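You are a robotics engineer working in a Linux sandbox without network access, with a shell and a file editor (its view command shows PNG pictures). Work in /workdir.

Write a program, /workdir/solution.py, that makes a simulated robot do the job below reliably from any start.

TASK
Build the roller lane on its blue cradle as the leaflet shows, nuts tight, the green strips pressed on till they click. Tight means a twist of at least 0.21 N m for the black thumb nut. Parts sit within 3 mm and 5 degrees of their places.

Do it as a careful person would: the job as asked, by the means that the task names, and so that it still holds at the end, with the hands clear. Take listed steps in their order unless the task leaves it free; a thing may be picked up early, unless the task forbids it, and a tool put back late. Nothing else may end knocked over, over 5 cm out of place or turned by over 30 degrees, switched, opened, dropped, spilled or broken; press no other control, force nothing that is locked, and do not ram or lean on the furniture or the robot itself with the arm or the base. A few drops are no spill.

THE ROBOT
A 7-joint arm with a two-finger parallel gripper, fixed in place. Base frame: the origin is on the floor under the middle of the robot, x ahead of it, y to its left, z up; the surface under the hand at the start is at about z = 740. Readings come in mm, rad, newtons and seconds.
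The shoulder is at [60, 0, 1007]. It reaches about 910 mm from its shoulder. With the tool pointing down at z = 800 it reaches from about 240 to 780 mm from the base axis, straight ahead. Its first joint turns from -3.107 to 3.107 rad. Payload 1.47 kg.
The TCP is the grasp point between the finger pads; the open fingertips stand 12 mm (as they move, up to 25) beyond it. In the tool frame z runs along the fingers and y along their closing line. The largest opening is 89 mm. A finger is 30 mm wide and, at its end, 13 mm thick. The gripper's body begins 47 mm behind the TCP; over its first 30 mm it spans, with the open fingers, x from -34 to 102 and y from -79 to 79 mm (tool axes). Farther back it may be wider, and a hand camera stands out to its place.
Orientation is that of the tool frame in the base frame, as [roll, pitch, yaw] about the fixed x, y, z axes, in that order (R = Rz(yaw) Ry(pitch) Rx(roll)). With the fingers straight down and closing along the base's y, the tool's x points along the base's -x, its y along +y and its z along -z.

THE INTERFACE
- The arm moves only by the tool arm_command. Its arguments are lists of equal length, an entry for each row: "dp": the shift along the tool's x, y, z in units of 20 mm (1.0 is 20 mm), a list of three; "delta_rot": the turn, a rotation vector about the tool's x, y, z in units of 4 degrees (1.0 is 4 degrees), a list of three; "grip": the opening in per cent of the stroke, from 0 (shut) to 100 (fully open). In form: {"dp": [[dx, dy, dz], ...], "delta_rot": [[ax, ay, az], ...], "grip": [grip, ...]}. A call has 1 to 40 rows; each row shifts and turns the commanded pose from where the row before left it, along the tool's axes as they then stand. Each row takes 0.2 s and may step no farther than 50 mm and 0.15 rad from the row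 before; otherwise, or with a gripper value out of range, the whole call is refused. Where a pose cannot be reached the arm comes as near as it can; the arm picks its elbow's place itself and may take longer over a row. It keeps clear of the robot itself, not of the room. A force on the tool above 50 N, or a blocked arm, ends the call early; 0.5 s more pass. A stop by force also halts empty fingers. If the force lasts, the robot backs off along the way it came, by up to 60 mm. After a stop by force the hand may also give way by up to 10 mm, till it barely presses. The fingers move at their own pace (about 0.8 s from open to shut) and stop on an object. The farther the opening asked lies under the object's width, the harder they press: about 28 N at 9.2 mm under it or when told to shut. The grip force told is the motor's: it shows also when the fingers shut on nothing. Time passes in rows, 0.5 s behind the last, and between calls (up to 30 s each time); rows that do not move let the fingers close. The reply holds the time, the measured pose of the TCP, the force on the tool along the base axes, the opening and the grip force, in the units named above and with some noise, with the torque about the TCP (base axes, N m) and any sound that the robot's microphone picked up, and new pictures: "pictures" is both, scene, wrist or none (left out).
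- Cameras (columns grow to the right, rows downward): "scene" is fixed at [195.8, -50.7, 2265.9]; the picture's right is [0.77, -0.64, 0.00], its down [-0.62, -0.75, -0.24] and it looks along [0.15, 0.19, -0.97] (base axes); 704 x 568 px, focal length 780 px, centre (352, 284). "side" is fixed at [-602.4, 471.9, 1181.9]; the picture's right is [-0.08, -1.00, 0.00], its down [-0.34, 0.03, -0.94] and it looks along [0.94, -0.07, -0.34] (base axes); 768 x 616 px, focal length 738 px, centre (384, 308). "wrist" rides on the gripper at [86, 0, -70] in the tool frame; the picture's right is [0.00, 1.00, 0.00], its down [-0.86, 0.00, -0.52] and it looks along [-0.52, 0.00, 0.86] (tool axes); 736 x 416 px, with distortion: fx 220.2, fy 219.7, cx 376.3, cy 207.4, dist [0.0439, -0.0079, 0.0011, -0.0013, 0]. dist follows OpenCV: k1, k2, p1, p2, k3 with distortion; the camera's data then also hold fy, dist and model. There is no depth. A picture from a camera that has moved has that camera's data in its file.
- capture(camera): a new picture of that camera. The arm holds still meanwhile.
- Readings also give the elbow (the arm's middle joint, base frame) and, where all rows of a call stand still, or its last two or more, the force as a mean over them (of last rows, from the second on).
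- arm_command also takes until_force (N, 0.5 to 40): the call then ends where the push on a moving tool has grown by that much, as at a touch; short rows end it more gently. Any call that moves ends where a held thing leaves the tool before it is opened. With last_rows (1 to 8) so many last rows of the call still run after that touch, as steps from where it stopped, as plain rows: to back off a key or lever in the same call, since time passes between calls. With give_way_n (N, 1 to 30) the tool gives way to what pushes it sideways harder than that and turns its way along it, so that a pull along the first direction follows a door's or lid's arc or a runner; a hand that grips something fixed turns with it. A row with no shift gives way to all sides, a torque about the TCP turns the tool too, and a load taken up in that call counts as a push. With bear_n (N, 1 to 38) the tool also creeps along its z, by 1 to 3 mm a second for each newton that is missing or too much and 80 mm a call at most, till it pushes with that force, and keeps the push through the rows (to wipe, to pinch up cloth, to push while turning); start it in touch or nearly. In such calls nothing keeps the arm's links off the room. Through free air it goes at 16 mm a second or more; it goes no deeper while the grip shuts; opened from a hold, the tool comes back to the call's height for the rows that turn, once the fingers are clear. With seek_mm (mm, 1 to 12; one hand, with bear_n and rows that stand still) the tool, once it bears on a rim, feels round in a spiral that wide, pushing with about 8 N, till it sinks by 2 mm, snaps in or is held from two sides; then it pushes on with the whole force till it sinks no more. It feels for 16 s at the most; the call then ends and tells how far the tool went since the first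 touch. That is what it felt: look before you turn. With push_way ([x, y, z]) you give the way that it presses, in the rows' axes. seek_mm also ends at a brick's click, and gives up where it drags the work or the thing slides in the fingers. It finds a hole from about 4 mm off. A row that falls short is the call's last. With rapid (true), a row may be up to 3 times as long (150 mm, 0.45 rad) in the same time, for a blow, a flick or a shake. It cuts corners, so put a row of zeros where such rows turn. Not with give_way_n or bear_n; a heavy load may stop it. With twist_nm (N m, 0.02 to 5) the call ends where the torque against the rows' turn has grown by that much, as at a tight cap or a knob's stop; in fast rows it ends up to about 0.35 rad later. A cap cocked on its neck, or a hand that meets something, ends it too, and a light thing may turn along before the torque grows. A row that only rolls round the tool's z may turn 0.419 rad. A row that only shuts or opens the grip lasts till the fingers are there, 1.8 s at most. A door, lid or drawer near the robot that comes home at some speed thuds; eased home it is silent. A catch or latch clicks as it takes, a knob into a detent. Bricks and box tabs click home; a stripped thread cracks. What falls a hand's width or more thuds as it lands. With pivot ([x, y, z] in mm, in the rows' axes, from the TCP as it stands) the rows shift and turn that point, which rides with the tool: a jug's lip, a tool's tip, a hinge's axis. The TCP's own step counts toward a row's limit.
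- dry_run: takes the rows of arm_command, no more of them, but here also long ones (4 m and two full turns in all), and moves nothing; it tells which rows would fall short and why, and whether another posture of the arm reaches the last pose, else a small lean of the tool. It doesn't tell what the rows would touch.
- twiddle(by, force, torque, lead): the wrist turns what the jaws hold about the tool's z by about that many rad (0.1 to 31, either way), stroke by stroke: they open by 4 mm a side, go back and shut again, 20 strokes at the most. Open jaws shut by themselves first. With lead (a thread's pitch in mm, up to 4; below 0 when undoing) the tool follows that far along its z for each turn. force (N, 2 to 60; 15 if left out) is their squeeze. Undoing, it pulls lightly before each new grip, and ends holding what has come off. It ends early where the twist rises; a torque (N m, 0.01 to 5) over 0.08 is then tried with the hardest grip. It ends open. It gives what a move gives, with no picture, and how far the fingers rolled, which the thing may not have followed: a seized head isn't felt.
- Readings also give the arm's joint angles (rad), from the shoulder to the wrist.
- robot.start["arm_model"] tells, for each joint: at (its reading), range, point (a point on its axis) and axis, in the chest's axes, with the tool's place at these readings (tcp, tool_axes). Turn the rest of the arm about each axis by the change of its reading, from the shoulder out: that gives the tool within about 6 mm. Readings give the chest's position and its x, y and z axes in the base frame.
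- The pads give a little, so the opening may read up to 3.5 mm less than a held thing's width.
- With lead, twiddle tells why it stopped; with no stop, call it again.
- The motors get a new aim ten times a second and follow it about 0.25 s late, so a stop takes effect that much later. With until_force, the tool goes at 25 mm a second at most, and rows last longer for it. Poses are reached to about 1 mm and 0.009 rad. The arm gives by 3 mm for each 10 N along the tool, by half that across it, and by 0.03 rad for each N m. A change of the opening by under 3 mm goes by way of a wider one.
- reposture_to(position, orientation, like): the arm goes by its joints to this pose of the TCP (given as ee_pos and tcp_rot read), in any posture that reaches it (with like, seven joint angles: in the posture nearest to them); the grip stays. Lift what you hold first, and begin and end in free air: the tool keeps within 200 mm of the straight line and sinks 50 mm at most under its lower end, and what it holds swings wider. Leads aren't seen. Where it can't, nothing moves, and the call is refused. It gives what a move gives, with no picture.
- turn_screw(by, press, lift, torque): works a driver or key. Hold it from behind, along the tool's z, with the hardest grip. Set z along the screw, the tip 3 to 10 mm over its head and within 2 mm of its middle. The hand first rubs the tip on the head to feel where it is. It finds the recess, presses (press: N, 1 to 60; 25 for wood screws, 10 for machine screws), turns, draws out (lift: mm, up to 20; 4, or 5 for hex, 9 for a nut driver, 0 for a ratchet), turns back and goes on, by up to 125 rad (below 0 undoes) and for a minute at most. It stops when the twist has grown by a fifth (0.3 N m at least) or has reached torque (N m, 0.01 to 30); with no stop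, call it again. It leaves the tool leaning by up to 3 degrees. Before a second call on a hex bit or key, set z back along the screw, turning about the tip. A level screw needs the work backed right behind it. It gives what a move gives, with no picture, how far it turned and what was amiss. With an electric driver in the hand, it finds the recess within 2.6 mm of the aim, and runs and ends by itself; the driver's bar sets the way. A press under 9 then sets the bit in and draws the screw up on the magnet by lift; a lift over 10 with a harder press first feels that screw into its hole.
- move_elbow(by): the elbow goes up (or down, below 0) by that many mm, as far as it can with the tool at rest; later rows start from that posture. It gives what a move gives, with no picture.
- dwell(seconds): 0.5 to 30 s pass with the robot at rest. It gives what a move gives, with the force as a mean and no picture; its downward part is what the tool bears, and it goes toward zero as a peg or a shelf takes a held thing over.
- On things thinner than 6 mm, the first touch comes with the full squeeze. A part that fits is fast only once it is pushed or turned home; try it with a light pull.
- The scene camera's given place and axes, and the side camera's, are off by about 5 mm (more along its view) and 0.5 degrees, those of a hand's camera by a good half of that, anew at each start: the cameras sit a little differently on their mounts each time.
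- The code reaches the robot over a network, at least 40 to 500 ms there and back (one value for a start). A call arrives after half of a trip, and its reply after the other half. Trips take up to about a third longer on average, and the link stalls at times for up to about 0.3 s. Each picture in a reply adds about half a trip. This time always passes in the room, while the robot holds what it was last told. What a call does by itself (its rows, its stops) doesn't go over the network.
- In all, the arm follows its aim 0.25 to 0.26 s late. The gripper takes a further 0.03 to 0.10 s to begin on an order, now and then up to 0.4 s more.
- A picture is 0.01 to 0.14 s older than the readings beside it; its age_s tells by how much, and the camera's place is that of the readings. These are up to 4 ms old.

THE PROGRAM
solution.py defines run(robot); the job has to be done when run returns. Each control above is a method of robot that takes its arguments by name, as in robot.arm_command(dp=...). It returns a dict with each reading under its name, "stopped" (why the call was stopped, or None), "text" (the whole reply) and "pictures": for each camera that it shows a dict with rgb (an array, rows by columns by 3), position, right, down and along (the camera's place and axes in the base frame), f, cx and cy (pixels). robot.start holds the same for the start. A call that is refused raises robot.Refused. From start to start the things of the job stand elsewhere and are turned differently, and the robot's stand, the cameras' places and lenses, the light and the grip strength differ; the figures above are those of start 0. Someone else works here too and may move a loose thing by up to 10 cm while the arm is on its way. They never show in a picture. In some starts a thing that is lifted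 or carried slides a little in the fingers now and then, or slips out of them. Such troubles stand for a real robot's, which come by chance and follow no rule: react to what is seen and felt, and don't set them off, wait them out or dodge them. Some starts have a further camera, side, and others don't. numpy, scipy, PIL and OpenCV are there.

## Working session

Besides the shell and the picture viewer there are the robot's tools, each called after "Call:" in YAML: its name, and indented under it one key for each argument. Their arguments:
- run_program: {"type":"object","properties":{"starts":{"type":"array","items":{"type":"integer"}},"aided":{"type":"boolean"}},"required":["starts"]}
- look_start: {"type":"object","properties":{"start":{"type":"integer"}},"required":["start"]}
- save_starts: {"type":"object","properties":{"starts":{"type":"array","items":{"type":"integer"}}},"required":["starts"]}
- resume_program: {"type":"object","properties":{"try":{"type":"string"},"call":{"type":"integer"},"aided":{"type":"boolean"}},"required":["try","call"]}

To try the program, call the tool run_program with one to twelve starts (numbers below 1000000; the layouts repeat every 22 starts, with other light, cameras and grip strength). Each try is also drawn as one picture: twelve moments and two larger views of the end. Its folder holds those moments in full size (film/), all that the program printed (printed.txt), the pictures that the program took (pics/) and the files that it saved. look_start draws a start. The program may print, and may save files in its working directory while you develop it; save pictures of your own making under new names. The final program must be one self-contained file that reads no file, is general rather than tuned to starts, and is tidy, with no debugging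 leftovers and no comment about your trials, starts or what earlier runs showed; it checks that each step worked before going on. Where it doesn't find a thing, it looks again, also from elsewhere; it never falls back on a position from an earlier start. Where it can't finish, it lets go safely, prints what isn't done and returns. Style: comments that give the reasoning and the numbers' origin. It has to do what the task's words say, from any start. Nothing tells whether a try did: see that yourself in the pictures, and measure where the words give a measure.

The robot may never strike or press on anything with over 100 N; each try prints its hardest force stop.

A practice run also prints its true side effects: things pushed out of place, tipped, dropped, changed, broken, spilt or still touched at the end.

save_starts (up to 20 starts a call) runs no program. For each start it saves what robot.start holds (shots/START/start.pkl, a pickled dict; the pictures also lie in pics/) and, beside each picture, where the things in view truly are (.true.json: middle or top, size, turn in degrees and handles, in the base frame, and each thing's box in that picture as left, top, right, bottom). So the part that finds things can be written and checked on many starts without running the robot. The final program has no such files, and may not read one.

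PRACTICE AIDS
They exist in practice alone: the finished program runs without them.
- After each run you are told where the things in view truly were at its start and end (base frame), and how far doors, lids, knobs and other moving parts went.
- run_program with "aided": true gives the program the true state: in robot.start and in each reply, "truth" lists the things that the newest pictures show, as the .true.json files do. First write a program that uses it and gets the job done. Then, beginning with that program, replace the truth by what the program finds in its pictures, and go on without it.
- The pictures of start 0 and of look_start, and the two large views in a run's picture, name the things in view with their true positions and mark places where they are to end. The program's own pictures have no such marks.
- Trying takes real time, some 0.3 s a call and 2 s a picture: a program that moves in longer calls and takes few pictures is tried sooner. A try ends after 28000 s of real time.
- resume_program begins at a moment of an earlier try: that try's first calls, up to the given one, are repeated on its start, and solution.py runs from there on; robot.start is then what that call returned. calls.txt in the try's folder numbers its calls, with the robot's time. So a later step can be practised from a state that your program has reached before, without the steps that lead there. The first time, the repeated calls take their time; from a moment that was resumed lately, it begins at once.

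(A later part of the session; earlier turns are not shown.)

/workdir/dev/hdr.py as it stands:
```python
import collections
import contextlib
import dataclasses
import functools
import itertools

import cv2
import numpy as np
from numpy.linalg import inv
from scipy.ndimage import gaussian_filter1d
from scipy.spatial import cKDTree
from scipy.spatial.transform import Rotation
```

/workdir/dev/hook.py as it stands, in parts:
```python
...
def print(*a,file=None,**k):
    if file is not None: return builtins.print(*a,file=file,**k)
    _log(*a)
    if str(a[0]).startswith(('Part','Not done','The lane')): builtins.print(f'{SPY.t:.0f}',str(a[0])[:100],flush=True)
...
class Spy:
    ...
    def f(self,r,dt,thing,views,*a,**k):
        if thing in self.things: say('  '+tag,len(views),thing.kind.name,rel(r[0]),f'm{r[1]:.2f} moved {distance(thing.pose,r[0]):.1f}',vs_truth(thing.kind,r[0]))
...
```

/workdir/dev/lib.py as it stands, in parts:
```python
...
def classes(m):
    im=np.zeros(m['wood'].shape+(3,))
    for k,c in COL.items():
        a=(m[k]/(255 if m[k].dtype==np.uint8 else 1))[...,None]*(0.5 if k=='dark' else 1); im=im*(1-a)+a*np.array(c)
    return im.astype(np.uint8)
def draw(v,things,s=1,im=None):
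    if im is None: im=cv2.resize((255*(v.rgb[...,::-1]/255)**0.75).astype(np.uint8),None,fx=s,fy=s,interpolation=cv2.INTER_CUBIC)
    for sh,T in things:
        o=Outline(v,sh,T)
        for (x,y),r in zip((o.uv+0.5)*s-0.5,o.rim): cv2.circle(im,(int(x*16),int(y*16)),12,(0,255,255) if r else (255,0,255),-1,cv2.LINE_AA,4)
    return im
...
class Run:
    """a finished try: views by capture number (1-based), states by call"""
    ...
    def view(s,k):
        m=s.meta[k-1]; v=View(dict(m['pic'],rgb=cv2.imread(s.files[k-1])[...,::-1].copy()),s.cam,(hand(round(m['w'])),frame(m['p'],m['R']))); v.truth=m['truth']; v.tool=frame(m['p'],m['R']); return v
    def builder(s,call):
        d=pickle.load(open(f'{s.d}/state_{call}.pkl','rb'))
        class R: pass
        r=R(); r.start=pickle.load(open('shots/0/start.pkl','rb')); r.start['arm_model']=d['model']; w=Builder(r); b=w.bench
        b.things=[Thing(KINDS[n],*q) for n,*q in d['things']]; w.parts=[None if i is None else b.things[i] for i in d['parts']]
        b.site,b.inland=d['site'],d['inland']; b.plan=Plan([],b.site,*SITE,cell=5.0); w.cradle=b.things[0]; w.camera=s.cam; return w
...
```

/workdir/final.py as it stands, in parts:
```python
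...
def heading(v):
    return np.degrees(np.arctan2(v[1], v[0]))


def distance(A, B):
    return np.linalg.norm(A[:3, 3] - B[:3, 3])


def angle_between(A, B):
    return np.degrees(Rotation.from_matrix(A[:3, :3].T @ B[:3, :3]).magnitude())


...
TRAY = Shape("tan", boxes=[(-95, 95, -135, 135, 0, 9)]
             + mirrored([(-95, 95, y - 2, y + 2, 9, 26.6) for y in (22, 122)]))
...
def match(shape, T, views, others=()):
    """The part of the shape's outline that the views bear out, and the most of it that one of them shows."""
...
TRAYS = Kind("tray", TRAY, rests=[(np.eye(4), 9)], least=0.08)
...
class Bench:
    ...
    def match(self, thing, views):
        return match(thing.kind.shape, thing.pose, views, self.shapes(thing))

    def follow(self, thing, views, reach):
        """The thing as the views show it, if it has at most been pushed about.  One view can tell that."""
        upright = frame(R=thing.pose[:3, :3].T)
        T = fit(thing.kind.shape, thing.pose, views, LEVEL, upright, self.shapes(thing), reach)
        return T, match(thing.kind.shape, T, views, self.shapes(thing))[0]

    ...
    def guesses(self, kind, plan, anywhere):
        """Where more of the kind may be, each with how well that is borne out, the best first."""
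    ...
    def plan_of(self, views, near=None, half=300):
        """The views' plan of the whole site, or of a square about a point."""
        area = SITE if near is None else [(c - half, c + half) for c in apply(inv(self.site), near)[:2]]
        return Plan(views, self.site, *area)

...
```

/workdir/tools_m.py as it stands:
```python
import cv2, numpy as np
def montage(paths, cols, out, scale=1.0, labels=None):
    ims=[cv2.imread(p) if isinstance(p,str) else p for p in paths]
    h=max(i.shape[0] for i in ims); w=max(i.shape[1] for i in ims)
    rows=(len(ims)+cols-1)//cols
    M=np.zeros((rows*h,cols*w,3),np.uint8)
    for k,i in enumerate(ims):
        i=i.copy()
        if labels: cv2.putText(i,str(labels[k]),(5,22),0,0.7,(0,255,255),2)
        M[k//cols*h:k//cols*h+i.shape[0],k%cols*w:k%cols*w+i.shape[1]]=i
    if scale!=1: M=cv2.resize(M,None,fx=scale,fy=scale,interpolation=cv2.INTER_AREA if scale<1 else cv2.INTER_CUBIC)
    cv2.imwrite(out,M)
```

View /workdir/tmp/a.png

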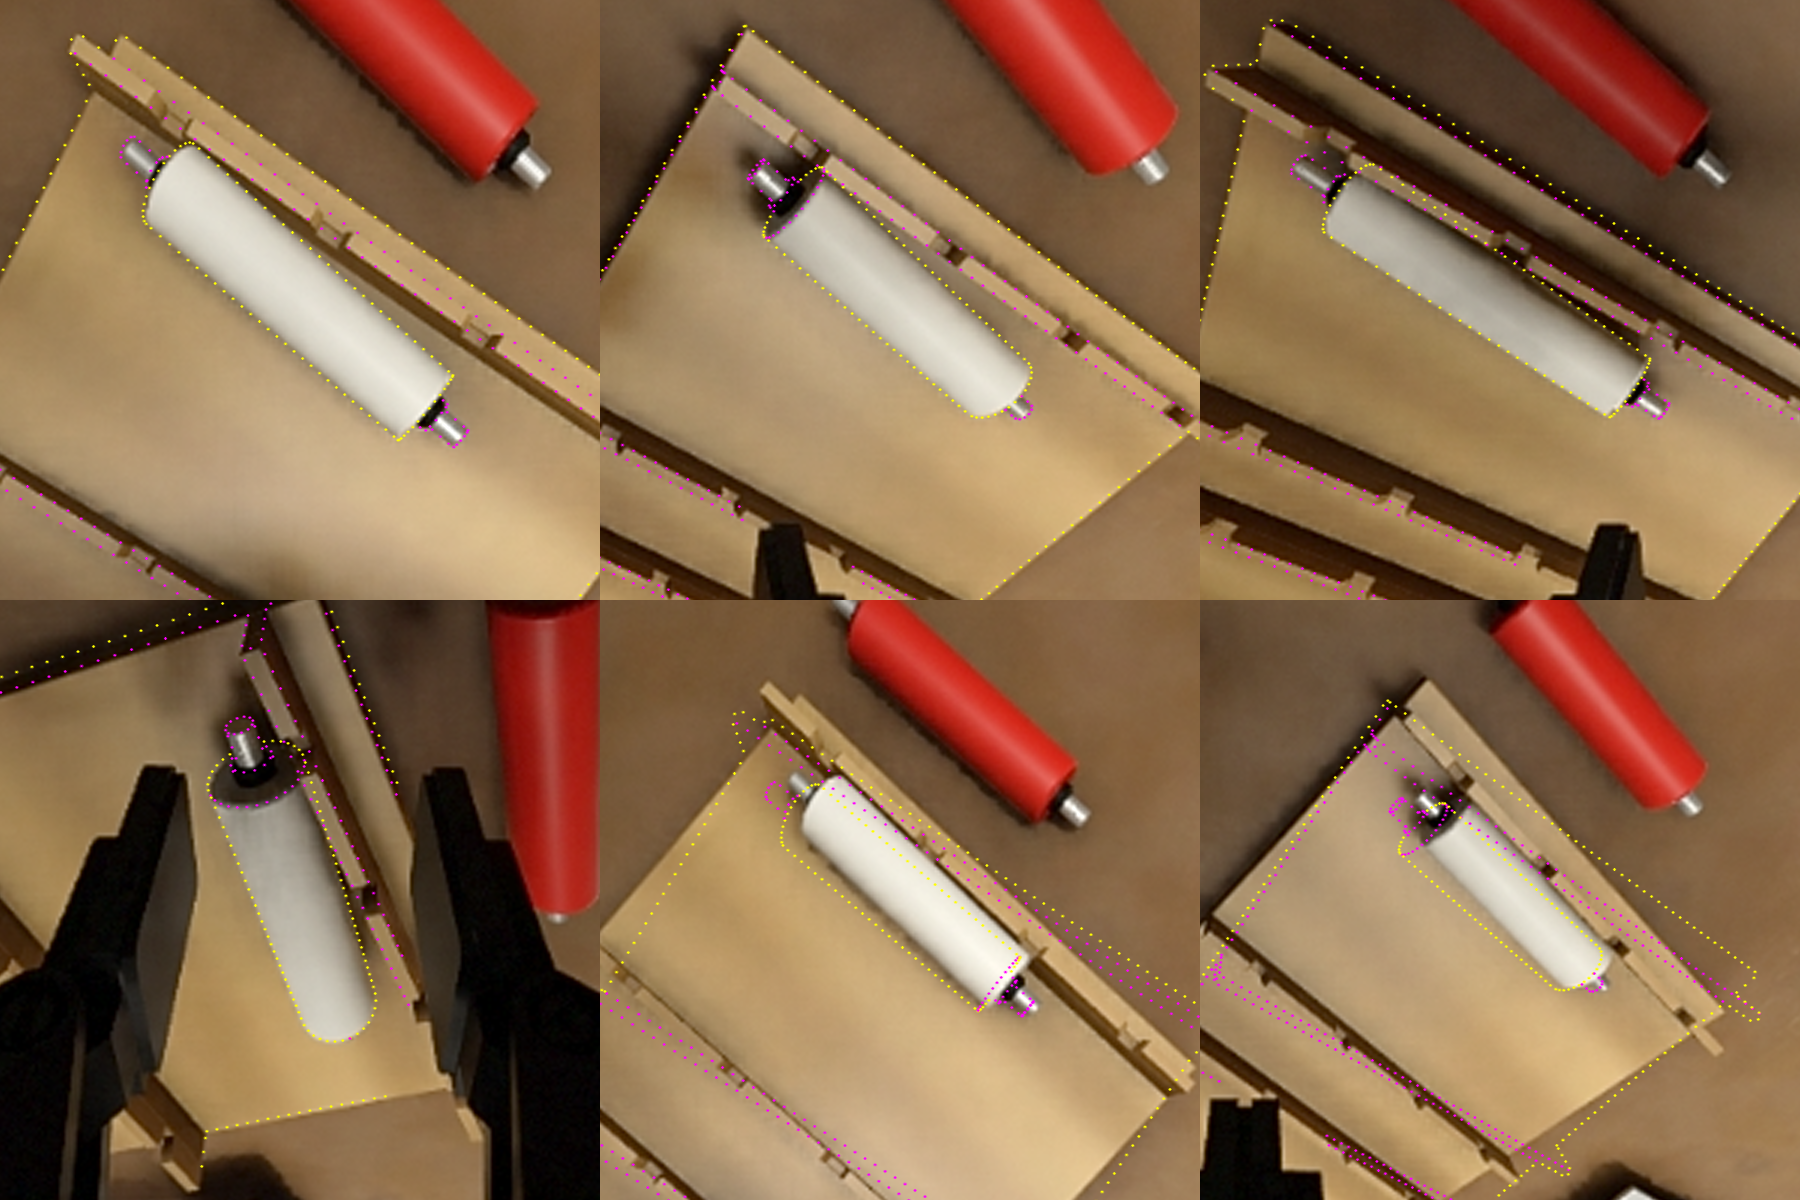

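```bash
cd /workdir && f(){ awk -v a=$2 -v b=$3 '{t=$1+0} t>=a&&t<=b{p=1} t>b{p=0} p' runs/023_start$1/log.txt | cut -c1-210; }; echo 222; f 222 1060 1260 | grep -v "^ *[0-9]* #[0-9]* p[0-9]*   \(follow\|cradle\)"; echo 226; f 226 905 1110| grep -v "^ *[0-9]* #[0-9]* p[0-9]*   \(follow\|cradle\)"; echo 229; f 229 1440 1600| grep -v "^ *[0-9]* #[0-9]* p[0-9]*   \(follow\|cradle\)"
```

```text
222
1065 #638 p117   measure 4 white roller [-439.   169.    10.5] y86.6 p-0.0 r-0.1 m0.92 moved 0.8 
1072 #643 p117   feel False [-440.2  168.6   30.8] y86.8 p0.1 r-0.1 F [0.1, 0.3, -0.6] M [0.02, 0.05, 0.01]
1081 #646 p117   feel False [100.4  -3.7  69.5] y89.8 p0.1 r-0.1 F [-0.3, -0.1, -0.2] M [0.02, 0.04, -0.03]
1081 #647 p118   slide [0. 0. 0.] 0 deg planned 
1091 #651 p118   feel True [100.8  -3.7  36.9] y89.8 p0.1 r-0.1 F [-0.6, -0.3, 1.2] M [0.01, -0.01, 0.03]
1099 #659 p121   measure 3 white roller [100.5  -4.   37.2] y89.8 p-0.0 r-0.1 m0.90 moved 0.5 
1099 #659 p121 ==== STEP 14 red roller
1099 #659 p121 PICK red roller [-333.5  229.5   10.5] y167.8 p-0.0 r0.0
1110 #667 p124   measure 3 red roller [-331.4  228.7   10.6] y168.2 p-0.1 r0.0 m0.73 moved 2.3 
1110 #667 p124   plan red roller [ 1.4  0.  21.6] dir [0.5, -0.0, -0.87] 29 cost 5.9 roll -47 1.4s
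1117 #671 p125   measure 4 red roller [-333.   229.1   10.6] y167.4 p-0.1 r0.0 m0.87 moved 1.6 
1124 #676 p125   feel False [-332.6  229.5   30.8] y167.3 p-0.1 r-0.3 F [0.1, -0.1, -0.1] M [0.0, -0.01, -0.03]
Part 14 (red roller): the red roller is not in the fingers.
1127 #678 p125 SEARCH [253.  764.9 771. ]
1135 #685 p128 discover 3 False 0s missing {'red roller': 1}
1135 #685 p128   guesses red roller [(np.float64(0.58), '[-329.8  227.    10.7] y168.7 p-0.1 r0.0')]
1143 #691 p131   guesses red roller [(np.float64(0.69), '[-331.4  227.5   10.6] y168.6 p-0.1 r0.0')]
1143 #691 p131 discover 3 True 2s missing {}
       red roller [-331.4  227.5   10.6] y168.6 p-0.1 r0.0
1152 #697 p134 ==== STEP 14 red roller
1152 #697 p134 PICK red roller [-331.4  227.5   10.6] y168.6 p-0.1 r0.0
1164 #705 p137   measure 3 red roller [-331.4  227.6   10.5] y168.7 p-0.1 r0.0 m0.76 moved 0.1 
1164 #705 p137   plan red roller None 0.8s
1164 #705 p137 PICK red roller [-331.4  227.6   10.5] y168.7 p-0.1 r0.0
1174 #713 p140   measure 3 red roller [-331.3  227.6   10.5] y168.5 p-0.1 r0.0 m0.76 moved 0.1 
1174 #713 p140   plan red roller [ 1.4  0.  21.6] dir [0.5, -0.0, -0.87] 26 cost 7.4 roll -47 0.8s
1181 #717 p141   measure 4 red roller [-332.4  227.8   10.5] y168.6 p-0.1 r0.0 m0.80 moved 1.1 
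1189 #723 p141   feel False [-332.6  227.9   30.7] y168.5 p-0.1 r-0.0 F [1.1, -0.4, 0.0] M [-0.04, -0.02, 0.01]
1189 #723 p141 PUT DOWN [300. -35.  11.] y90.0 p-0.0 r0.0
1202 #726 p141   feel False [299.9 -34.9  32.4] y90.1 p0.0 r0.1 F [0.0, 0.6, -0.5] M [-0.02, -0.01, 0.03]
1202 #727 p142   slide [-0.5  0.   0. ] 0 deg planned 
1209 #732 p142   feel True [300.6 -34.6  11.1] y90.1 p0.0 r0.1 F [0.2, -0.3, 0.4] M [-0.03, -0.02, 0.01]
Part 14 (red roller): the red roller had to be laid down and taken anew.
1211 #734 p142 UNWIND [-0.197, 0.194, 0.511, 2.48, 1.384, 0.152, -1.847]
1222 #743 p145 ==== STEP 14 red roller
1222 #743 p145 PICK red roller [300.6 -34.6  11.1] y90.1 p0.0 r0.1
1230 #751 p148   measure 3 red roller [300.8 -35.9  11. ] y90.3 p0.0 r-0.1 m0.95 moved 1.3 
1235 #755 p149   measure 4 red roller [300.7 -35.9  11. ] y90.5 p0.0 r-0.1 m0.96 moved 0.2 
1241 #759 p149   feel False [300.6 -36.4  30.8] y90.8 p-0.0 r-0.1 F [-0.2, -0.6, -0.9] M [0.02, -0.01, 0.0]
1246 #762 p149   feel False [141.3  -3.1  69.8] y90.1 p-0.0 r-0.1 F [0.1, -0.8, -0.8] M [-0.03, 0.04, 0.04]
1246 #763 p150   slide [0. 0. 0.] 0 deg planned 
1256 #768 p150   feel True [140.5  -3.6  36.7] y90.1 p0.3 r-0.1 F [-0.4, 0.0, 0.5] M [-0.01, -0.02, 0.02]
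226
909 #491 p98   feel False [-211.8   94.9   43. ] y87.8 p0.2 r-0.0 F [0.0, 0.3, -0.9] M [0.0, 0.01, 0.01]
      910.9 #493 arm_ n=5  p=[270.8, 518.2, 833.2] F=[0.3, 0.8, 0.5] M=[-0.08, 0.1, 0.02] w=0.2 q3=-0.02 q7=0.43 ['stopped in row 3: the held thing left the tool; the commanded pose is now the measured one']
Part 7 (white roller): a move ended early (stopped in row 3: the held thing left the tool; the commanded pose is now the measured one).
915 #496 p98 SEARCH [270.3 518.2 855.3]
922 #503 p101 discover 3 False 0s missing {'white roller': 1}
922 #503 p101   guesses white roller [(np.float64(0.57), '[-211.    94.2   21.9] y87.3 p-0.5 r-0.0'), (np.float64(0.31), '[ 48.8 307.9  56. ] y-179.5 p0.0 r-0.0'), (np.float64(0.19), '[-207.3 -114.8   60.7] y17
932 #509 p104   guesses white roller [(np.float64(0.52), '[-210.8   94.    22.1] y87.7 p-0.1 r-0.0')]
932 #509 p104 discover 3 True 2s missing {}
       white roller [-210.8   94.    22.1] y87.7 p-0.1 r-0.0
941 #515 p107 SEARCH None
961 #528 p113 discover 6 False 0s missing {}
961 #528 p113 ==== STEP 7 white roller
961 #528 p113 PICK white roller [-210.8   94.    22.1] y87.7 p-0.1 r-0.0
974 #536 p116   measure 3 white roller [-210.9   94.    22.1] y87.5 p-0.4 r-0.0 m0.73 moved 0.2 
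979 #540 p117   measure 4 white roller [-210.8   94.1   21.9] y87.5 p-0.5 r-0.0 m0.65 moved 0.3 
987 #545 p117   feel False [-211.3   94.5   41.8] y87.6 p-0.4 r0.1 F [-0.2, 0.6, 0.2] M [0.0, 0.02, -0.04]
991 #548 p117   feel False [-138.8    0.4   68.5] y90.0 p-0.5 r-0.1 F [0.3, -0.3, -0.5] M [0.0, 0.05, -0.01]
991 #549 p118   slide [ 0.  0. -1.] 0 deg planned 
999 #554 p118   feel True [-137.1    0.2   48.9] y90.0 p-0.4 r0.1 F [1.0, -0.6, -0.2] M [-0.05, -0.02, 0.04]
1005 #557 p118   feel True [-137.7    0.9   49.4] y90.0 p-0.2 r0.2 F [0.6, 0.2, 0.3] M [0.01, 0.02, 0.01]
1014 #563 p118   feel True [-137.5   -0.8   49.4] y90.2 p-0.2 r0.1 F [1.7, -0.7, 0.0] M [0.0, -0.01, 0.1]
1022 #569 p118   feel True [-137.4    1.3   49.5] y90.0 p-0.2 r0.2 F [0.0, -1.4, 0.4] M [-0.01, -0.02, -0.05]
1029 #572 p118   feel True [-137.7   -1.    49.5] y90.0 p-0.1 r0.1 F [2.8, 0.7, -0.8] M [0.0, 0.0, 0.03]
1035 #575 p118   feel True [-137.4    4.    50.3] y89.6 p0.2 r0.1 F [2.5, -1.0, 0.8] M [0.0, -0.03, 0.02]
1042 #579 p118   feel True [-136.8   -1.3   49.8] y90.2 p-0.1 r-0.4 F [1.9, -0.2, 0.2] M [-0.02, 0.0, 0.05]
Part 7 (white roller): the white roller does not go into its seat.
1044 #580 p118 PUT DOWN [-210.8   94.1   21.9] y87.5 p-0.5 r-0.0
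1050 #583 p118   feel False [-211.    94.    42.2] y87.7 p-0.5 r-0.1 F [-0.4, -0.3, -0.1] M [0.01, 0.01, 0.02]
1050 #584 p119   slide [0. 0. 0.] 0 deg planned 
1054 #586 p119   feel True [-210.8   93.7   21.9] y87.7 p-0.5 r-0.1 F [-0.2, -1.0, 0.0] M [0.0, -0.02, 0.04]
1064 #595 p122 ==== STEP 7 white roller
1064 #595 p122 PICK white roller [-210.8   93.7   21.9] y87.7 p-0.5 r-0.1
1075 #603 p125   measure 3 white roller [-211.3   94.2   22. ] y87.4 p-0.3 r-0.1 m0.72 moved 0.7 
1079 #607 p126   measure 4 white roller [-211.7   94.2   22.4] y87.7 p-0.2 r-0.1 m0.64 moved 0.5 
1087 #612 p126   feel False [-211.8   94.4   43. ] y87.6 p-0.1 r-0.4 F [0.5, -0.4, -0.9] M [-0.03, -0.05, 0.0]
1091 #615 p126   feel False [-138.5    1.2   68.8] y89.9 p-0.2 r-0.1 F [0.6, -0.4, 0.1] M [-0.03, 0.01, 0.0]
1091 #616 p127   slide [ 0.   0.  -0.5] 0 deg planned 
1096 #618 p127   feel True [-137.     0.4   48.6] y90.0 p-0.3 r-0.1 F [0.7, -0.8, 0.9] M [-0.08, 0.04, 0.05]
1102 #621 p127   feel True [-137.5    1.1   49.5] y89.9 p-0.3 r-0.1 F [0.6, -2.8, 0.6] M [-0.03, -0.03, -0.04]
229
1448 #838 p179   feel False [  1.9 -52.8  66.1] y-179.8 p-0.1 r0.1 F [0.7, -0.6, -0.1] M [0.0, -0.01, 0.0]
1453 #841 p180   feel True [  2.4 -52.5  50. ] y-179.8 p-0.1 r0.1 F [-0.9, -1.2, 2.1] M [-0.04, 0.03, 0.02]
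1455 #842 p180   feel False [  2.4 -52.9  56.9] y-179.8 p-0.1 r0.1 F [-0.6, 0.0, -0.6] M [-0.03, 0.0, 0.01]
1464 #848 p180   feel True [  1.7 -52.4  50. ] y-179.8 p-0.1 r0.1 F [-0.2, -0.4, 0.5] M [0.02, 0.04, 0.03]
1466 #849 p180   feel False [  1.7 -53.   55.8] y-179.8 p-0.1 r0.0 F [0.0, 0.4, 0.3] M [-0.02, -0.01, -0.04]
1472 #852 p180   feel True [ -0.6 -51.8  50.1] y-179.8 p-0.2 r0.1 F [-0.5, -0.3, 0.1] M [-0.01, -0.03, 0.02]
1474 #853 p180   feel False [ -0.6 -52.7  56.4] y-179.8 p-0.2 r0.1 F [0.3, -0.9, -0.3] M [0.01, -0.04, 0.0]
1483 #859 p180   feel True [  4.5 -53.4  43.9] y-179.5 p-0.3 r0.1 F [0.7, -0.1, 1.5] M [-0.31, -0.37, -0.05]
1486 #860 p180   feel False [  4.5 -53.7  49.6] y-179.8 p-0.2 r0.1 F [0.5, 0.3, -0.9] M [-0.03, 0.02, -0.02]
1494 #865 p180   feel True [ -4.2 -53.2  48.7] y-179.5 p0.3 r0.2 F [0.2, 0.3, -0.3] M [0.0, -0.01, 0.03]
1496 #866 p180   feel False [ -3.8 -52.7  55.6] y-179.6 p-0.1 r-0.0 F [-0.3, 0.1, -0.9] M [0.03, -0.01, 0.0]
1502 #869 p180   feel True [  7.6 -52.3  49.7] y-179.4 p0.0 r0.1 F [-0.2, 0.2, 0.2] M [0.01, 0.02, 0.03]
1504 #870 p180   feel False [  7.5 -51.9  55.3] y-179.5 p0.0 r0.1 F [0.2, 0.5, -1.2] M [0.02, -0.04, -0.03]
1513 #875 p180   feel True [ -7.  -53.6  43.9] y-179.3 p-0.3 r0.1 F [-0.5, -1.0, 0.9] M [0.14, 0.16, 0.09]
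1515 #876 p180   feel False [ -6.4 -52.1  50.5] y-179.9 p-0.3 r0.0 F [0.7, 0.9, -0.6] M [0.03, 0.01, 0.01]
1524 #882 p180   feel True [ 10.8 -52.4  49.4] y-179.6 p0.2 r0.1 F [0.2, 0.5, 1.5] M [0.04, 0.11, 0.04]
1526 #883 p180   feel False [ 10.8 -52.9  55.4] y-179.7 p0.0 r0.0 F [0.1, -0.4, -0.6] M [-0.02, -0.04, -0.01]
Part 16 (guide strip): the guide strip does not go into its seat.
1527 #884 p180 PUT DOWN [417.4  58.5  -0.2] y82.2 p-0.1 r0.1
1539 #888 p180   feel False [417.5  58.2  19.5] y82.5 p-0.2 r-0.0 F [-0.1, 0.6, -0.4] M [0.0, 0.0, -0.04]
1544 #891 p181   feel True [417.4  58.6  -0. ] y82.5 p-0.3 r-0.0 F [0.6, -0.7, 2.5] M [-0.32, 0.42, -0.04]
1554 #900 p184 ==== STEP 16 guide strip
1554 #900 p184 PICK guide strip [417.4  58.6  -0. ] y82.5 p-0.3 r-0.0
1563 #908 p187   measure 3 guide strip [416.4  58.9  -0.1] y82.5 p-0.1 r0.1 m0.97 moved 1.0 
1568 #912 p188   measure 4 guide strip [416.6  58.9   0. ] y82.5 p-0.0 r0.1 m0.98 moved 0.2 
1576 #917 p188   feel False [416.1  59.4  20.8] y82.5 p0.1 r0.2 F [-1.0, 1.1, -0.6] M [0.02, 0.03, 0.0]
1584 #921 p188   feel False [  1.6 -52.7  66.4] y-179.7 p0.0 r0.3 F [0.0, 0.4, -0.5] M [0.0, 0.0, 0.05]
      1591.1 #925 arm_ n=30 {'until_force': 10} p=[288.6, 332.1, 818.0] F=[-0.4, 0.0, -0.3] M=[0.03, 0.03, 0.11] w=10.0 q3=0.59 q7=-1.36 ['heard: snap', 'stopped in row 22: the force on the tool changed by as m
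1591 #925 p189   feel True [  1.4 -53.4  44.6] y-179.4 p0.1 r0.1 F [-0.4, 0.0, -0.3] M [0.03, 0.03, 0.11]
```

```bash
cd /workdir && f(){ awk -v a=$2 -v b=$3 '{t=$1+0} t>=a&&t<=b{p=1} t>b{p=0} p' runs/023_start$1/log.txt | cut -c1-170; }; f 226 1100 1260 | grep "feel\|STEP\|cradle \[\|measure 3"; grep "rail \[" runs/023_start226/log.txt | cut -c1-140; for d in runs/023_* runs/020_* runs/019_*; do echo $d $(awk '/==== STEP/{s=$6} /feel True/{c[s]++} END{for(i=1;i<=17;i++) printf "%d ",c[i]}' $d/log.txt); done
```

```text
1102 #621 p127   feel True [-137.5    1.1   49.5] y89.9 p-0.3 r-0.1 F [0.6, -2.8, 0.6] M [-0.03, -0.03, -0.04]
1112 #625 p127   feel True [-136.9   -0.5   37.6] y90.0 p-0.2 r-0.1 F [3.2, -0.5, 0.7] M [0.05, -0.05, 0.08]
1120 #633 p130   measure 3 white roller [-137.7   -0.2   37.1] y89.9 p-0.0 r0.0 m0.79 moved 1.0 
1120 #633 p130 ==== STEP 8 white roller
1130 #641 p133   measure 3 white roller [-303.3   97.1   22.1] y87.8 p0.1 r-0.0 m0.71 moved 0.5 
1141 #649 p134   feel False [-303.4   97.    41.2] y87.8 p-0.3 r-0.3 F [0.0, -0.1, -0.4] M [0.0, -0.03, -0.02]
1147 #652 p134   feel False [-97.5   0.2  68.6] y90.0 p-0.1 r-0.1 F [0.2, -0.7, 0.0] M [0.0, -0.04, -0.04]
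1155 #655 p135   feel True [-96.9   0.5  36.8] y90.2 p-0.2 r-0.2 F [-0.7, -0.1, 0.4] M [-0.02, 0.04, 0.01]
1163 #663 p138   measure 3 white roller [-98.    0.2  36.8] y90.0 p-0.0 r0.0 m0.75 moved 0.5 
1163 #663 p138 ==== STEP 9 white roller
1175 #671 p141   measure 3 white roller [-355.1  -45.    21.9] y88.2 p-0.1 r-0.0 m0.81 moved 0.8 
1186 #679 p142   feel False [-355.7  -44.6   42.4] y88.1 p-0.4 r-0.1 F [0.2, -0.5, -0.7] M [0.0, -0.01, -0.02]
1193 #682 p142   feel False [-58.3   0.3  69.3] y90.2 p-0.3 r0.1 F [0.1, 0.6, -0.4] M [0.01, 0.01, -0.03]
1201 #685 p143   feel True [-57.1   0.5  36.9] y90.2 p-0.3 r-0.0 F [3.2, -0.8, 0.5] M [-0.03, -0.01, 0.08]
1210 #693 p146   measure 3 white roller [-58.4   0.8  37. ] y90.3 p-0.0 r0.0 m0.84 moved 0.2 
1210 #693 p146 ==== STEP 10 white roller
1223 #701 p149   measure 3 white roller [-422.6  -14.4   11.3] y50.8 p-0.0 r0.0 m0.70 moved 0.4 
1237 #709 p150   feel False [-422.5  -14.4   30.4] y50.7 p0.1 r-0.2 F [-0.6, 0.0, -0.5] M [0.04, -0.04, 0.0]
1245 #712 p150   feel False [-18.6   1.5  69.7] y90.3 p-0.3 r-0.0 F [-0.2, -0.5, 0.0] M [-0.01, 0.03, 0.01]
1253 #716 p151   feel True [-17.4   0.4  37.4] y90.4 p-0.2 r-0.1 F [2.3, -1.2, -0.2] M [-0.01, -0.06, 0.07]
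       rail [ -4.3 157.6  -0. ] y2.8 p-0.1 r0.4
       rail [-147.4  235.6    0. ] y-179.5 p0.1 r0.1
118 #46 p21 PICK rail [ -4.3 157.6  -0. ] y2.8 p-0.1 r0.4
132 #54 p24   measure 3 rail [ -4.2 157.2  -0. ] y2.8 p-0.0 r0.3 m0.95 moved 0.4 
139 #58 p25   follow 1 rail [ -6.2 157.1   0. ] y2.8 p-0.0 r0.3 m0.95 moved 2.0 
139 #58 p25   measure 4 rail [ -4.3 157.2  -0. ] y2.8 p-0.0 r0.3 m0.96 moved 0.0 
169 #76 p29   measure 3 rail [ 2.4 80.5 16.3] y0.3 p0.0 r0.6 m0.93 moved 0.6 
169 #76 p29 PICK rail [-147.4  235.6    0. ] y-179.5 p0.1 r0.1
182 #84 p32   measure 3 rail [-147.4  235.4    0.3] y-179.5 p0.0 r0.3 m0.96 moved 0.3 
188 #88 p33   follow 1 rail [-147.1  235.7    0.6] y-179.5 p0.1 r0.5 m0.98 moved 0.5 
188 #88 p33   measure 4 rail [-147.3  235.5    0.3] y-179.5 p0.0 r0.3 m0.96 moved 0.2 
226 #111 p37   measure 3 rail [  2.9 -78.3  16.3] y180.0 p0.0 r0.7 m0.92 moved 0.8 
runs/023_start220 2 1 1 1 1 1 1 1 1 1 1 1 2 1 1 1 1
runs/023_start221 2 1 1 2 1 2 1 1 1 1 1 1 0 0 0 0 0
runs/023_start222 3 1 1 1 1 1 3 3 1 1 1 1 1 2 1 1 1
runs/023_start223 2 1 2 1 1 2 1 1 1 1 1 1 1 1 1 1 1
runs/023_start224 2 2 1 1 1 1 1 1 1 1 1 3 3 2 2 2 1
runs/023_start225 3 2 2 2 1 2 1 1 3 1 2 1 1 1 1 1 2
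runs/023_start226 1 1 2 1 2 1 11 1 1 1 3 1 4 1 1 2 1
runs/023_start227 1 1 1 1 1 1 1 1 1 1 1 1 1 1 1 1 1
runs/023_start228 2 2 1 1 1 1 1 1 1 1 1 1 1 1 1 1 1
runs/023_start229 3 2 2 1 1 1 1 1 1 1 1 1 2 1 1 10 1
runs/020_start15 1 2 2 2 2 2 1 1 1 1 9 1 1 1 1 1 1
runs/020_start16 1 1 2 2 1 1 1 1 1 1 1 1 2 1 1 1 1
runs/020_start17 1 1 1 1 0 0 0 0 0 0 0 0 0 0 0 0 0
runs/020_start18 1 2 2 2 2 2 1 1 1 1 1 1 0 0 0 0 0
runs/020_start19 2 1 1 1 1 1 2 1 2 1 1 1 2 3 1 1 2
runs/020_start2 2 1 1 2 1 1 1 1 1 1 1 1 1 2 1 0 0
runs/020_start20 2 1 2 1 1 2 1 1 1 1 1 1 2 1 1 1 1
runs/020_start21 3 2 2 2 1 2 1 1 1 1 1 1 1 1 1 2 1
runs/019_start1 2 2 1 1 2 1 1 2 2 1 1 1 1 1 1 1 2
runs/019_start10 4 1 1 1 1 1 3 2 4 1 1 1 2 1 2 1 1
runs/019_start11 2 1 1 1 1 1 1 1 1 1 1 2 3 1 1 1 2
runs/019_start13 2 1 1 1 2 3 1 1 1 3 1 5 3 3 4 1 1
runs/019_start14 1 2 1 1 2 1 5 1 1 1 1 3 1 1 1 1 1
runs/019_start15 2 1 2 1 0 0 0 0 0 0 0 0 0 0 0 0 0
runs/019_start2 3 1 1 2 2 0 0 0 0 0 0 0 0 0 0 0 0
runs/019_start3 2 2 1 1 1 1 1 1 1 1 1 6 3 3 1 1 8
runs/019_start4 2 2 1 1 1 1 1 1 1 1 1 1 2 2 1 1 1
runs/019_start7 1 2 1 1 1 1 1 3 1 2 1 1 1 1 1 1 2
runs/019_start8 2 1 2 1 1 1 1 1 1 1 1 1 1 1 1 1 2
runs/019_start9 2 2 1 1 2 2 1 1 1 1 1 1 2 1 0 3 1
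```

```bash
cd /workdir && for d in runs/023_start224 runs/023_start226 runs/020_start21 runs/019_start10 runs/019_start13 runs/019_start9 runs/023_start229; do echo $d; awk '/==== STEP/{s=$6} /follow . cradle/{c=$0} /measure . rail/{r[n++%2]=$0} (s==15||s==16)&&/feel True/{ if(c!=""){print c; print r[0]; print r[1]; c=""}; print s,$0} (s==15||s==16)&&/measure 3 guide/&&/ 4[345]\.[0-9 ]\]/{print}' $d/log.txt | cut -c1-150 | sed 's/^[0-9 ]*#[0-9]* p[0-9]* *//' | head -12; done
```

```text
runs/023_start224
follow 6 cradle [ 1.2 -4.7 -0.3] y0.4 p0.2 r-0.1 m0.63 moved 0.3 
measure 4 rail [ 36.5 152.7  -0.1] y-4.8 p0.1 r0.2 m0.94 moved 0.0 
measure 3 rail [  0.5 -84.3  15.9] y-179.8 p-0.1 r0.2 m0.95 moved 2.1 
feel True [ 0.3 45.9 50.1] y-179.6 p-0.2 r0.0 F [0.7, -0.6, 0.0] M [-0.06, -0.02, -0.01]
feel True [-0.3 44.4 44.2] y-179.7 p-0.2 r-0.0 F [1.3, 3.0, -0.3] M [-0.06, -0.04, -0.04]
measure 3 guide strip [ 1.3 45.4 43.5] y-179.6 p-0.1 r-0.4 m0.91 moved 0.7 
feel True [  1.3 -55.1  49.7] y-179.6 p-0.3 r0.1 F [0.3, -0.8, -0.7] M [0.02, 0.01, -0.01]
feel True [ -0.2 -55.9  43.8] y-179.6 p-0.2 r0.1 F [0.6, 1.8, -3.6] M [0.03, -0.03, -0.04]
measure 3 guide strip [  1.5 -55.7  43.2] y-179.5 p-0.1 r1.6 m0.92 moved 1.6 
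runs/023_start226
follow 6 cradle [1.5 0.7 0.1] y0.0 p0.1 r-0.1 m0.61 moved 0.2 
measure 4 rail [-147.3  235.5    0.3] y-179.5 p0.0 r0.3 m0.96 moved 0.2 
measure 3 rail [  2.9 -78.3  16.3] y180.0 p0.0 r0.7 m0.92 moved 0.8 
feel True [ 3.5 50.6 46.6] y-179.8 p-0.0 r0.1 F [1.8, -2.0, 0.5] M [0.07, 0.1, 0.2]
measure 3 guide strip [ 1.7 50.9 43.7] y-179.7 p-0.1 r-2.1 m0.75 moved 0.8 
feel True [  1.2 -48.7  43.9] y179.9 p0.0 r0.3 F [0.4, 0.9, 0.4] M [-0.03, -0.03, 0.13]
feel True [  4.4 -48.7  44.3] y179.9 p-0.0 r0.1 F [1.2, -1.6, 0.2] M [0.04, -0.04, 0.1]
measure 3 guide strip [  2.3 -49.3  43.6] y-179.9 p-0.2 r1.3 m0.79 moved 1.2 
runs/020_start21
follow 6 cradle [-1.6 -0.5  0.7] y0.1 p0.2 r-0.2 m0.52 moved 0.4  err[-1.   0.7  0.9] yaw 0.0 tilt 0 
measure 4 rail [ -0.7 236.2   0.7] y0.1 p0.1 r0.2 m0.97 moved 0.0  err[-0.8  0.4  0.3] yaw 0.0 tilt 0 
measure 3 rail [ -0.9 -79.6  16.7] y-179.5 p-0.1 r0.2 m0.90 moved 0.5  err[ 1.4 -0.6  0.3] yaw 0.4 tilt 0 
feel True [-0.8 49.  44.5] y-179.9 p0.1 r0.1 F [-0.1, -0.7, 1.5] M [0.03, -0.03, -0.05]
measure 3 guide strip [-1.5 49.  44.7] y-179.9 p-0.1 r1.7 m0.90 moved 0.4  err[ 0.8 -0.6  0.3] yaw 0.0 tilt 0 
feel True [ -1.8 -49.4  50.3] y-179.9 p0.1 r0.4 F [0.0, -0.6, 0.7] M [0.05, -0.02, 0.0]
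feel True [ -1.7 -50.5  44.5] y-179.8 p-0.3 r0.2 F [-2.7, -0.6, 2.8] M [-0.04, -0.04, 0.2]
measure 3 guide strip [ -2.1 -50.6  44.9] y-179.6 p-0.1 r1.6 m0.90 moved 0.8  err[0.5 0.1 0.4] yaw 0.4 tilt 0 
runs/019_start10
follow 6 cradle [-2.7 -3.2  0.2] y0.1 p0.2 r-0.1 m0.57 moved 0.2  err[-0.4  1.   0.3] yaw 0.2 tilt 0 
measure 4 rail [ -2.  234.1   0.8] y-0.0 p0.0 r0.0 m0.98 moved 0.0  err[0.1 1.1 0.4] yaw 0.0 tilt 0 
measure 3 rail [ -2.1 -81.7  16.2] y179.9 p-0.1 r0.1 m0.88 moved 0.4  err[-0.4 -0.3 -0.4] yaw -0.0 tilt 0 
feel True [-4.1 46.4 51.6] y-179.9 p-0.2 r0.3 F [-2.1, 0.6, -0.5] M [0.07, 0.08, 0.15]
feel True [-2.9 45.5 46.3] y-180.0 p0.5 r0.2 F [0.6, -0.6, -2.1] M [0.27, 0.06, 0.01]
measure 3 guide strip [-2.1 45.9 44.7] y-180.0 p-0.0 r2.2 m0.90 moved 1.1  err[-0.3 -0.4  0.2] yaw 0.1 tilt 0 
feel True [ -2.8 -53.   44.4] y180.0 p0.0 r0.5 F [-5.0, 2.9, 1.0] M [0.04, -0.05, -0.03]
measure 3 guide strip [ -1.3 -51.9  45.1] y-179.9 p-0.1 r0.8 m0.87 moved 1.9  err[-0.2 -1.3  0.6] yaw 0.2 tilt 0 
runs/019_start13
follow 6 cradle [ 1.2 -1.7  0.8] y-0.8 p0.2 r-0.2 m0.57 moved 0.5  err[ 1.3 -0.8  1.6] yaw 0.2 tilt 0 
measure 4 rail [ 32.1 229.9   0.2] y178.0 p0.0 r0.4 m0.79 moved 0.1  err[-1.3  0.6  0.1] yaw 0.1 tilt 0 
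measure 3 rail [  0.4 -79.7  16.8] y180.0 p-0.1 r0.8 m0.91 moved 0.8  err[-0.5  0.2  0.8] yaw 0.1 tilt 0 
feel True [ 1.2 48.3 44.1] y-0.8 p0.1 r-0.4 F [0.2, -0.2, 0.0] M [-0.14, -0.03, -0.07]
feel True [ 1.5 48.  43.9] y-0.8 p0.1 r-0.3 F [-0.7, 1.2, 0.2] M [0.18, 0.0, -0.05]
feel True [ 4.7 48.3 43.8] y-0.8 p0.2 r-0.2 F [0.2, 0.3, -0.2] M [-0.16, -0.01, -0.03]
feel True [-1.4 48.1 44.2] y-0.8 p0.2 r-0.2 F [-0.5, 0.2, 0.2] M [0.03, -0.06, -0.07]
measure 3 guide strip [ 1.1 47.  44.4] y-0.8 p0.2 r-1.4 m0.82 moved 1.2  err[ 0.2 -0.5  0.5] yaw 0.2 tilt 0 
feel True [ -0.2 -51.4  43.7] y-0.9 p-0.1 r-0.2 F [-0.8, 0.2, -2.5] M [0.17, -0.09, -0.02]
measure 3 guide strip [  0.1 -50.3  45.3] y-0.9 p0.1 r3.1 m0.66 moved 0.8  err[1.2 0.5 1.4] yaw 0.2 tilt 0 
runs/019_start9
measure 3 guide strip [ 2.8 52.6 44.1] y-180.0 p-0.1 r-0.8 m0.88 moved 0.9  err[-0.3 -1.5 -0. ] yaw 0.0 tilt 0 
follow 6 cradle [2.7 2.2 0.4] y-0.0 p0.2 r-0.1 m0.45 moved 0.4  err[-0.4  1.5  0.8] yaw -0.0 tilt 0 
measure 4 rail [ -3.5 252.1   0.4] y-7.3 p0.2 r0.2 m0.98 moved 0.1  err[-0.2  0.9  0.3] yaw -0.3 tilt 0 
measure 3 rail [  3.2 -76.2  16.9] y-179.8 p-0.0 r0.2 m0.94 moved 0.7  err[ 0.8 -1.1  0.7] yaw 0.1 tilt 0 
feel True [  2.7 -46.5  38.9] y179.8 p-0.3 r0.1 F [-0.2, 0.0, -0.3] M [0.04, 0.05, 0.01]
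feel True [  8.7 -47.   38.3] y179.9 p-0.1 r0.1 F [0.8, -0.5, 1.4] M [0.06, 0.06, 0.03]
feel True [ -6.2 -47.2  38.4] y179.9 p-0.2 r0.1 F [0.5, -1.4, 1.2] M [0.02, 0.04, 0.05]
measure 3 guide strip [  3.1 -47.4  44.6] y-179.8 p-0.1 r1.3 m0.87 moved 0.6  err[ 0.2 -1.7  0.5] yaw 0.2 tilt 0 
runs/023_start229
follow 6 cradle [ 1.5 -3.3 -0.4] y0.4 p0.1 r-0.1 m0.54 moved 0.3 
measure 4 rail [ -5.  248.3  -0.1] y-7.2 p-0.0 r0.2 m0.96 moved 0.1 
measure 3 rail [  2.3 -80.9  16.1] y-179.7 p0.1 r0.3 m0.92 moved 0.9 
feel True [ 0.7 45.9 43.7] y-179.8 p0.0 r0.1 F [-2.5, 0.0, -2.6] M [0.07, 0.07, 0.05]
measure 3 guide strip [ 1.5 46.4 44. ] y-179.7 p0.0 r1.1 m0.76 moved 0.7 
feel True [  2.4 -52.5  50. ] y-179.8 p-0.1 r0.1 F [-0.9, -1.2, 2.1] M [-0.04, 0.03, 0.02]
feel True [  1.7 -52.4  50. ] y-179.8 p-0.1 r0.1 F [-0.2, -0.4, 0.5] M [0.02, 0.04, 0.03]
feel True [ -0.6 -51.8  50.1] y-179.8 p-0.2 r0.1 F [-0.5, -0.3, 0.1] M [-0.01, -0.03, 0.02]
feel True [  4.5 -53.4  43.9] y-179.5 p-0.3 r0.1 F [0.7, -0.1, 1.5] M [-0.31, -0.37, -0.05]
feel True [ -4.2 -53.2  48.7] y-179.5 p0.3 r0.2 F [0.2, 0.3, -0.3] M [0.0, -0.01, 0.03]
feel True [  7.6 -52.3  49.7] y-179.4 p0.0 r0.1 F [-0.2, 0.2, 0.2] M [0.01, 0.02, 0.03]
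feel True [ -7.  -53.6  43.9] y-179.3 p-0.3 r0.1 F [-0.5, -1.0, 0.9] M [0.14, 0.16, 0.09]
```

```bash
cd /workdir && ls runs/023_start229/film; ls runs/023_start229/pics | tail -3; tail -3 runs/023_start229/calls.txt | cut -c1-200; du -sh runs; df -h . | tail -1; grep -h "tray\|mount" runs/023_*/log.txt | cut -c1-120 | head -24
```

```text
00_0s.png
01_49s.png
02_115s.png
03_188s.png
04_272s.png
05_403s.png
06_570s.png
07_783s.png
08_1031s.png
09_1272s.png
10_1488s.png
11_1653s.png
995_wrist.png
997_wrist.json
997_wrist.png
967 1651.0 s arm_command
968 1651.1 s capture
969 1652.7 s arm_command
1.2G	runs
/dev/vda        252G  2.9G   79G   4% /
       tray [-294.8   63.8   -0.3] y0.0 p0.0 r-0.1
52 #27 p12 mount [ 0.6  0.1 -0.7] [-0.09, 0.01, -0.05] [0.36, -0.48]
       tray [-293.6   64.4    0.7] y0.4 p-0.1 r0.0
66 #27 p12 mount [ 1.8 -1.  -1. ] [0.05, 0.15, -0.4] [0.32, -0.47]
       tray [-295.3   63.2   -0.7] y0.1 p-0.1 r-0.2
55 #27 p12 mount [-0.7  0.9 -2.2] [-0.11, -0.04, -0.18] [0.24, -0.39]
       tray [-297.8   62.6    0.4] y0.1 p-0.2 r-0.0
118 #46 p21 mount [ 0.4 -0.5  6.2] [-0.1, -0.03, -0.13] [0.32, -0.5]
       tray [-294.7   62.7   -0.5] y-0.3 p0.1 r-0.1
54 #27 p12 mount [-2.5  0.7 -0.3] [-0.32, 0.02, 0.24] [0.32, -0.45]
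       tray [-294.8   62.    -0. ] y0.3 p-0.1 r0.0
56 #27 p12 mount [0.4 0.1 2.6] [-0.06, 0.26, -0.19] [0.39, -0.51]
       tray [-283.    24.7    0.3] y-2.2 p-0.1 r-0.1
118 #46 p21 mount [ 0.2 -0.5 -0.1] [0.07, 0.28, 0.11] [0.39, -0.51]
       tray [-268.    31.8    0.2] y0.3 p0.1 r-0.0
78 #28 p12 mount [ 2.2  1.8 -0.6] [-0.06, 0.3, -0.05] [0.29, -0.47]
       tray [-302.    62.4    0.3] y0.6 p-0.3 r-0.1
57 #27 p12 mount [-4.6 -0.2  0.7] [-0.24, -0.03, -0.48] [0.26, -0.41]
       tray [-293.2   63.1    0.1] y0.1 p-0.1 r0.0
119 #46 p21 mount [1.7 1.3 0.5] [0.04, 0.0, -0.11] [0.35, -0.47]
```

```bash
cd /workdir && export OMP_NUM_THREADS=1 OPENBLAS_NUM_THREADS=1; cat > dev/n32.py <<'E'
exec(open('dev/lib.py').read())
r=Run('023_start221'); w=r.builder(713); b=w.bench
tray=[t for t in b.things if t.kind is TRAYS][0]
def rel(T):
    D=inv(b.site)@T; return f"{D[:3,3]} y{heading(D[:3,0]):.1f}"
ims=[]
T0=tray.pose
for ks in ((140,141,142),(143,144,145),(147,148,149),(150,151,152),(163,164,165),(179,180,181),(182,183,184)):
    V=[r.view(k) for k in ks]
    tray.pose=T0
    out=[]
    for reach in (10,25):
        t=time.time(); T,a=b.follow(tray,V,reach); out.append(f'{rel(T)} {a:.2f}')
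    g=b.guesses(TRAYS,b.plan_of(V,tray.middle),False) if b.things.remove(tray) is None else 0; b.things.append(tray)
    print(ks,np.round(b.match(tray,V),2),out,[(round(q,2),rel(t.pose)) for q,t in g[:2]])
    ims.append(draw(V[1],[(TRAY,T)]))
ims.append(classes(V[1].maps))
cv2.imwrite('tmp/a.png',np.vstack([np.hstack(ims[i:i+2]) for i in range(0,8,2)]))
for n in range(220,230):
    r=Run(f'023_start{n}'); c=sorted(int(f.split('_')[-1][:-4]) for f in glob.glob(r.d+'/state_*'))[6]; w=r.builder(c); b=w.bench
    tray=[t for t in b.things if t.kind is TRAYS][0]; k=[i for i,m in enumerate(r.meta) if m['n']>c][0]+1
    V=[r.view(k+i) for i in range(3)]; T,a=b.follow(tray,V,25); print(n,np.round(b.match(tray,V),2),round(distance(T,tray.pose),1),round(angle_between(T,tray.pose),1),round(a,2))
E
python3 dev/n32.py
```

```text
(140, 141, 142) [0.51 0.78] ['[-292.98   64.07    0.77] y0.5 0.42', '[-292.98   64.07    0.77] y0.5 0.42'] [(np.float64(0.18), '[-292.99   64.07    0.74] y0.5')]
(143, 144, 145) [0.51 0.81] ['[-292.98   64.24    0.63] y0.5 0.41', '[-292.98   64.24    0.63] y0.5 0.41'] [(np.float64(0.18), '[-292.98   64.24    0.6 ] y0.5')]
(147, 148, 149) [0.1  0.83] ['[-311.25   62.83    0.59] y-9.0 0.41', '[-311.25   62.83    0.59] y-9.0 0.41'] [(np.float64(0.19), '[-311.26   62.82    0.55] y171.0')]
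(150, 151, 152) [0.08 0.79] ['[-308.14   62.72    0.56] y-6.8 0.24', '[-311.35   63.06    0.55] y-9.0 0.43'] [(np.float64(0.18), '[-311.36   63.05    0.53] y171.0')]
(163, 164, 165) [0.1  0.82] ['[-308.28   61.68    0.69] y-6.6 0.30', '[-311.34   61.81    0.59] y-8.9 0.40'] [(np.float64(0.19), '[-311.35   61.8     0.55] y171.1')]
(179, 180, 181) [0.07 0.82] ['[-297.46   61.77    0.71] y-2.4 0.08', '[-313.3    60.71    0.69] y-8.0 0.09'] [(np.float64(0.22), '[-334.16   63.28    0.63] y159.1')]
(182, 183, 184) [0.07 0.78] ['[-297.01   62.72    0.65] y-3.2 0.08', '[-305.78   65.66    0.79] y-2.6 0.08'] [(np.float64(0.24), '[-334.18   63.08    0.45] y159.1')]
220 [0.54 0.45] 0.9 0.1 0.55
221 [0. 0.] 0.0 0.0 0.0
222 [0.55 0.53] 0.5 0.3 0.45
223 [0. 0.] 0.0 0.0 0.0
224 [0.69 0.05] 5.1 0.6 0.75
225 [0.51 0.5 ] 0.2 0.1 0.49
226 [0.4  0.77] 0.2 0.2 0.4
227 [0.61 0.32] 0.4 0.1 0.6
228 [0.53 0.62] 1.0 0.3 0.41
229 [0.55 0.59] 0.2 0.1 0.51
```

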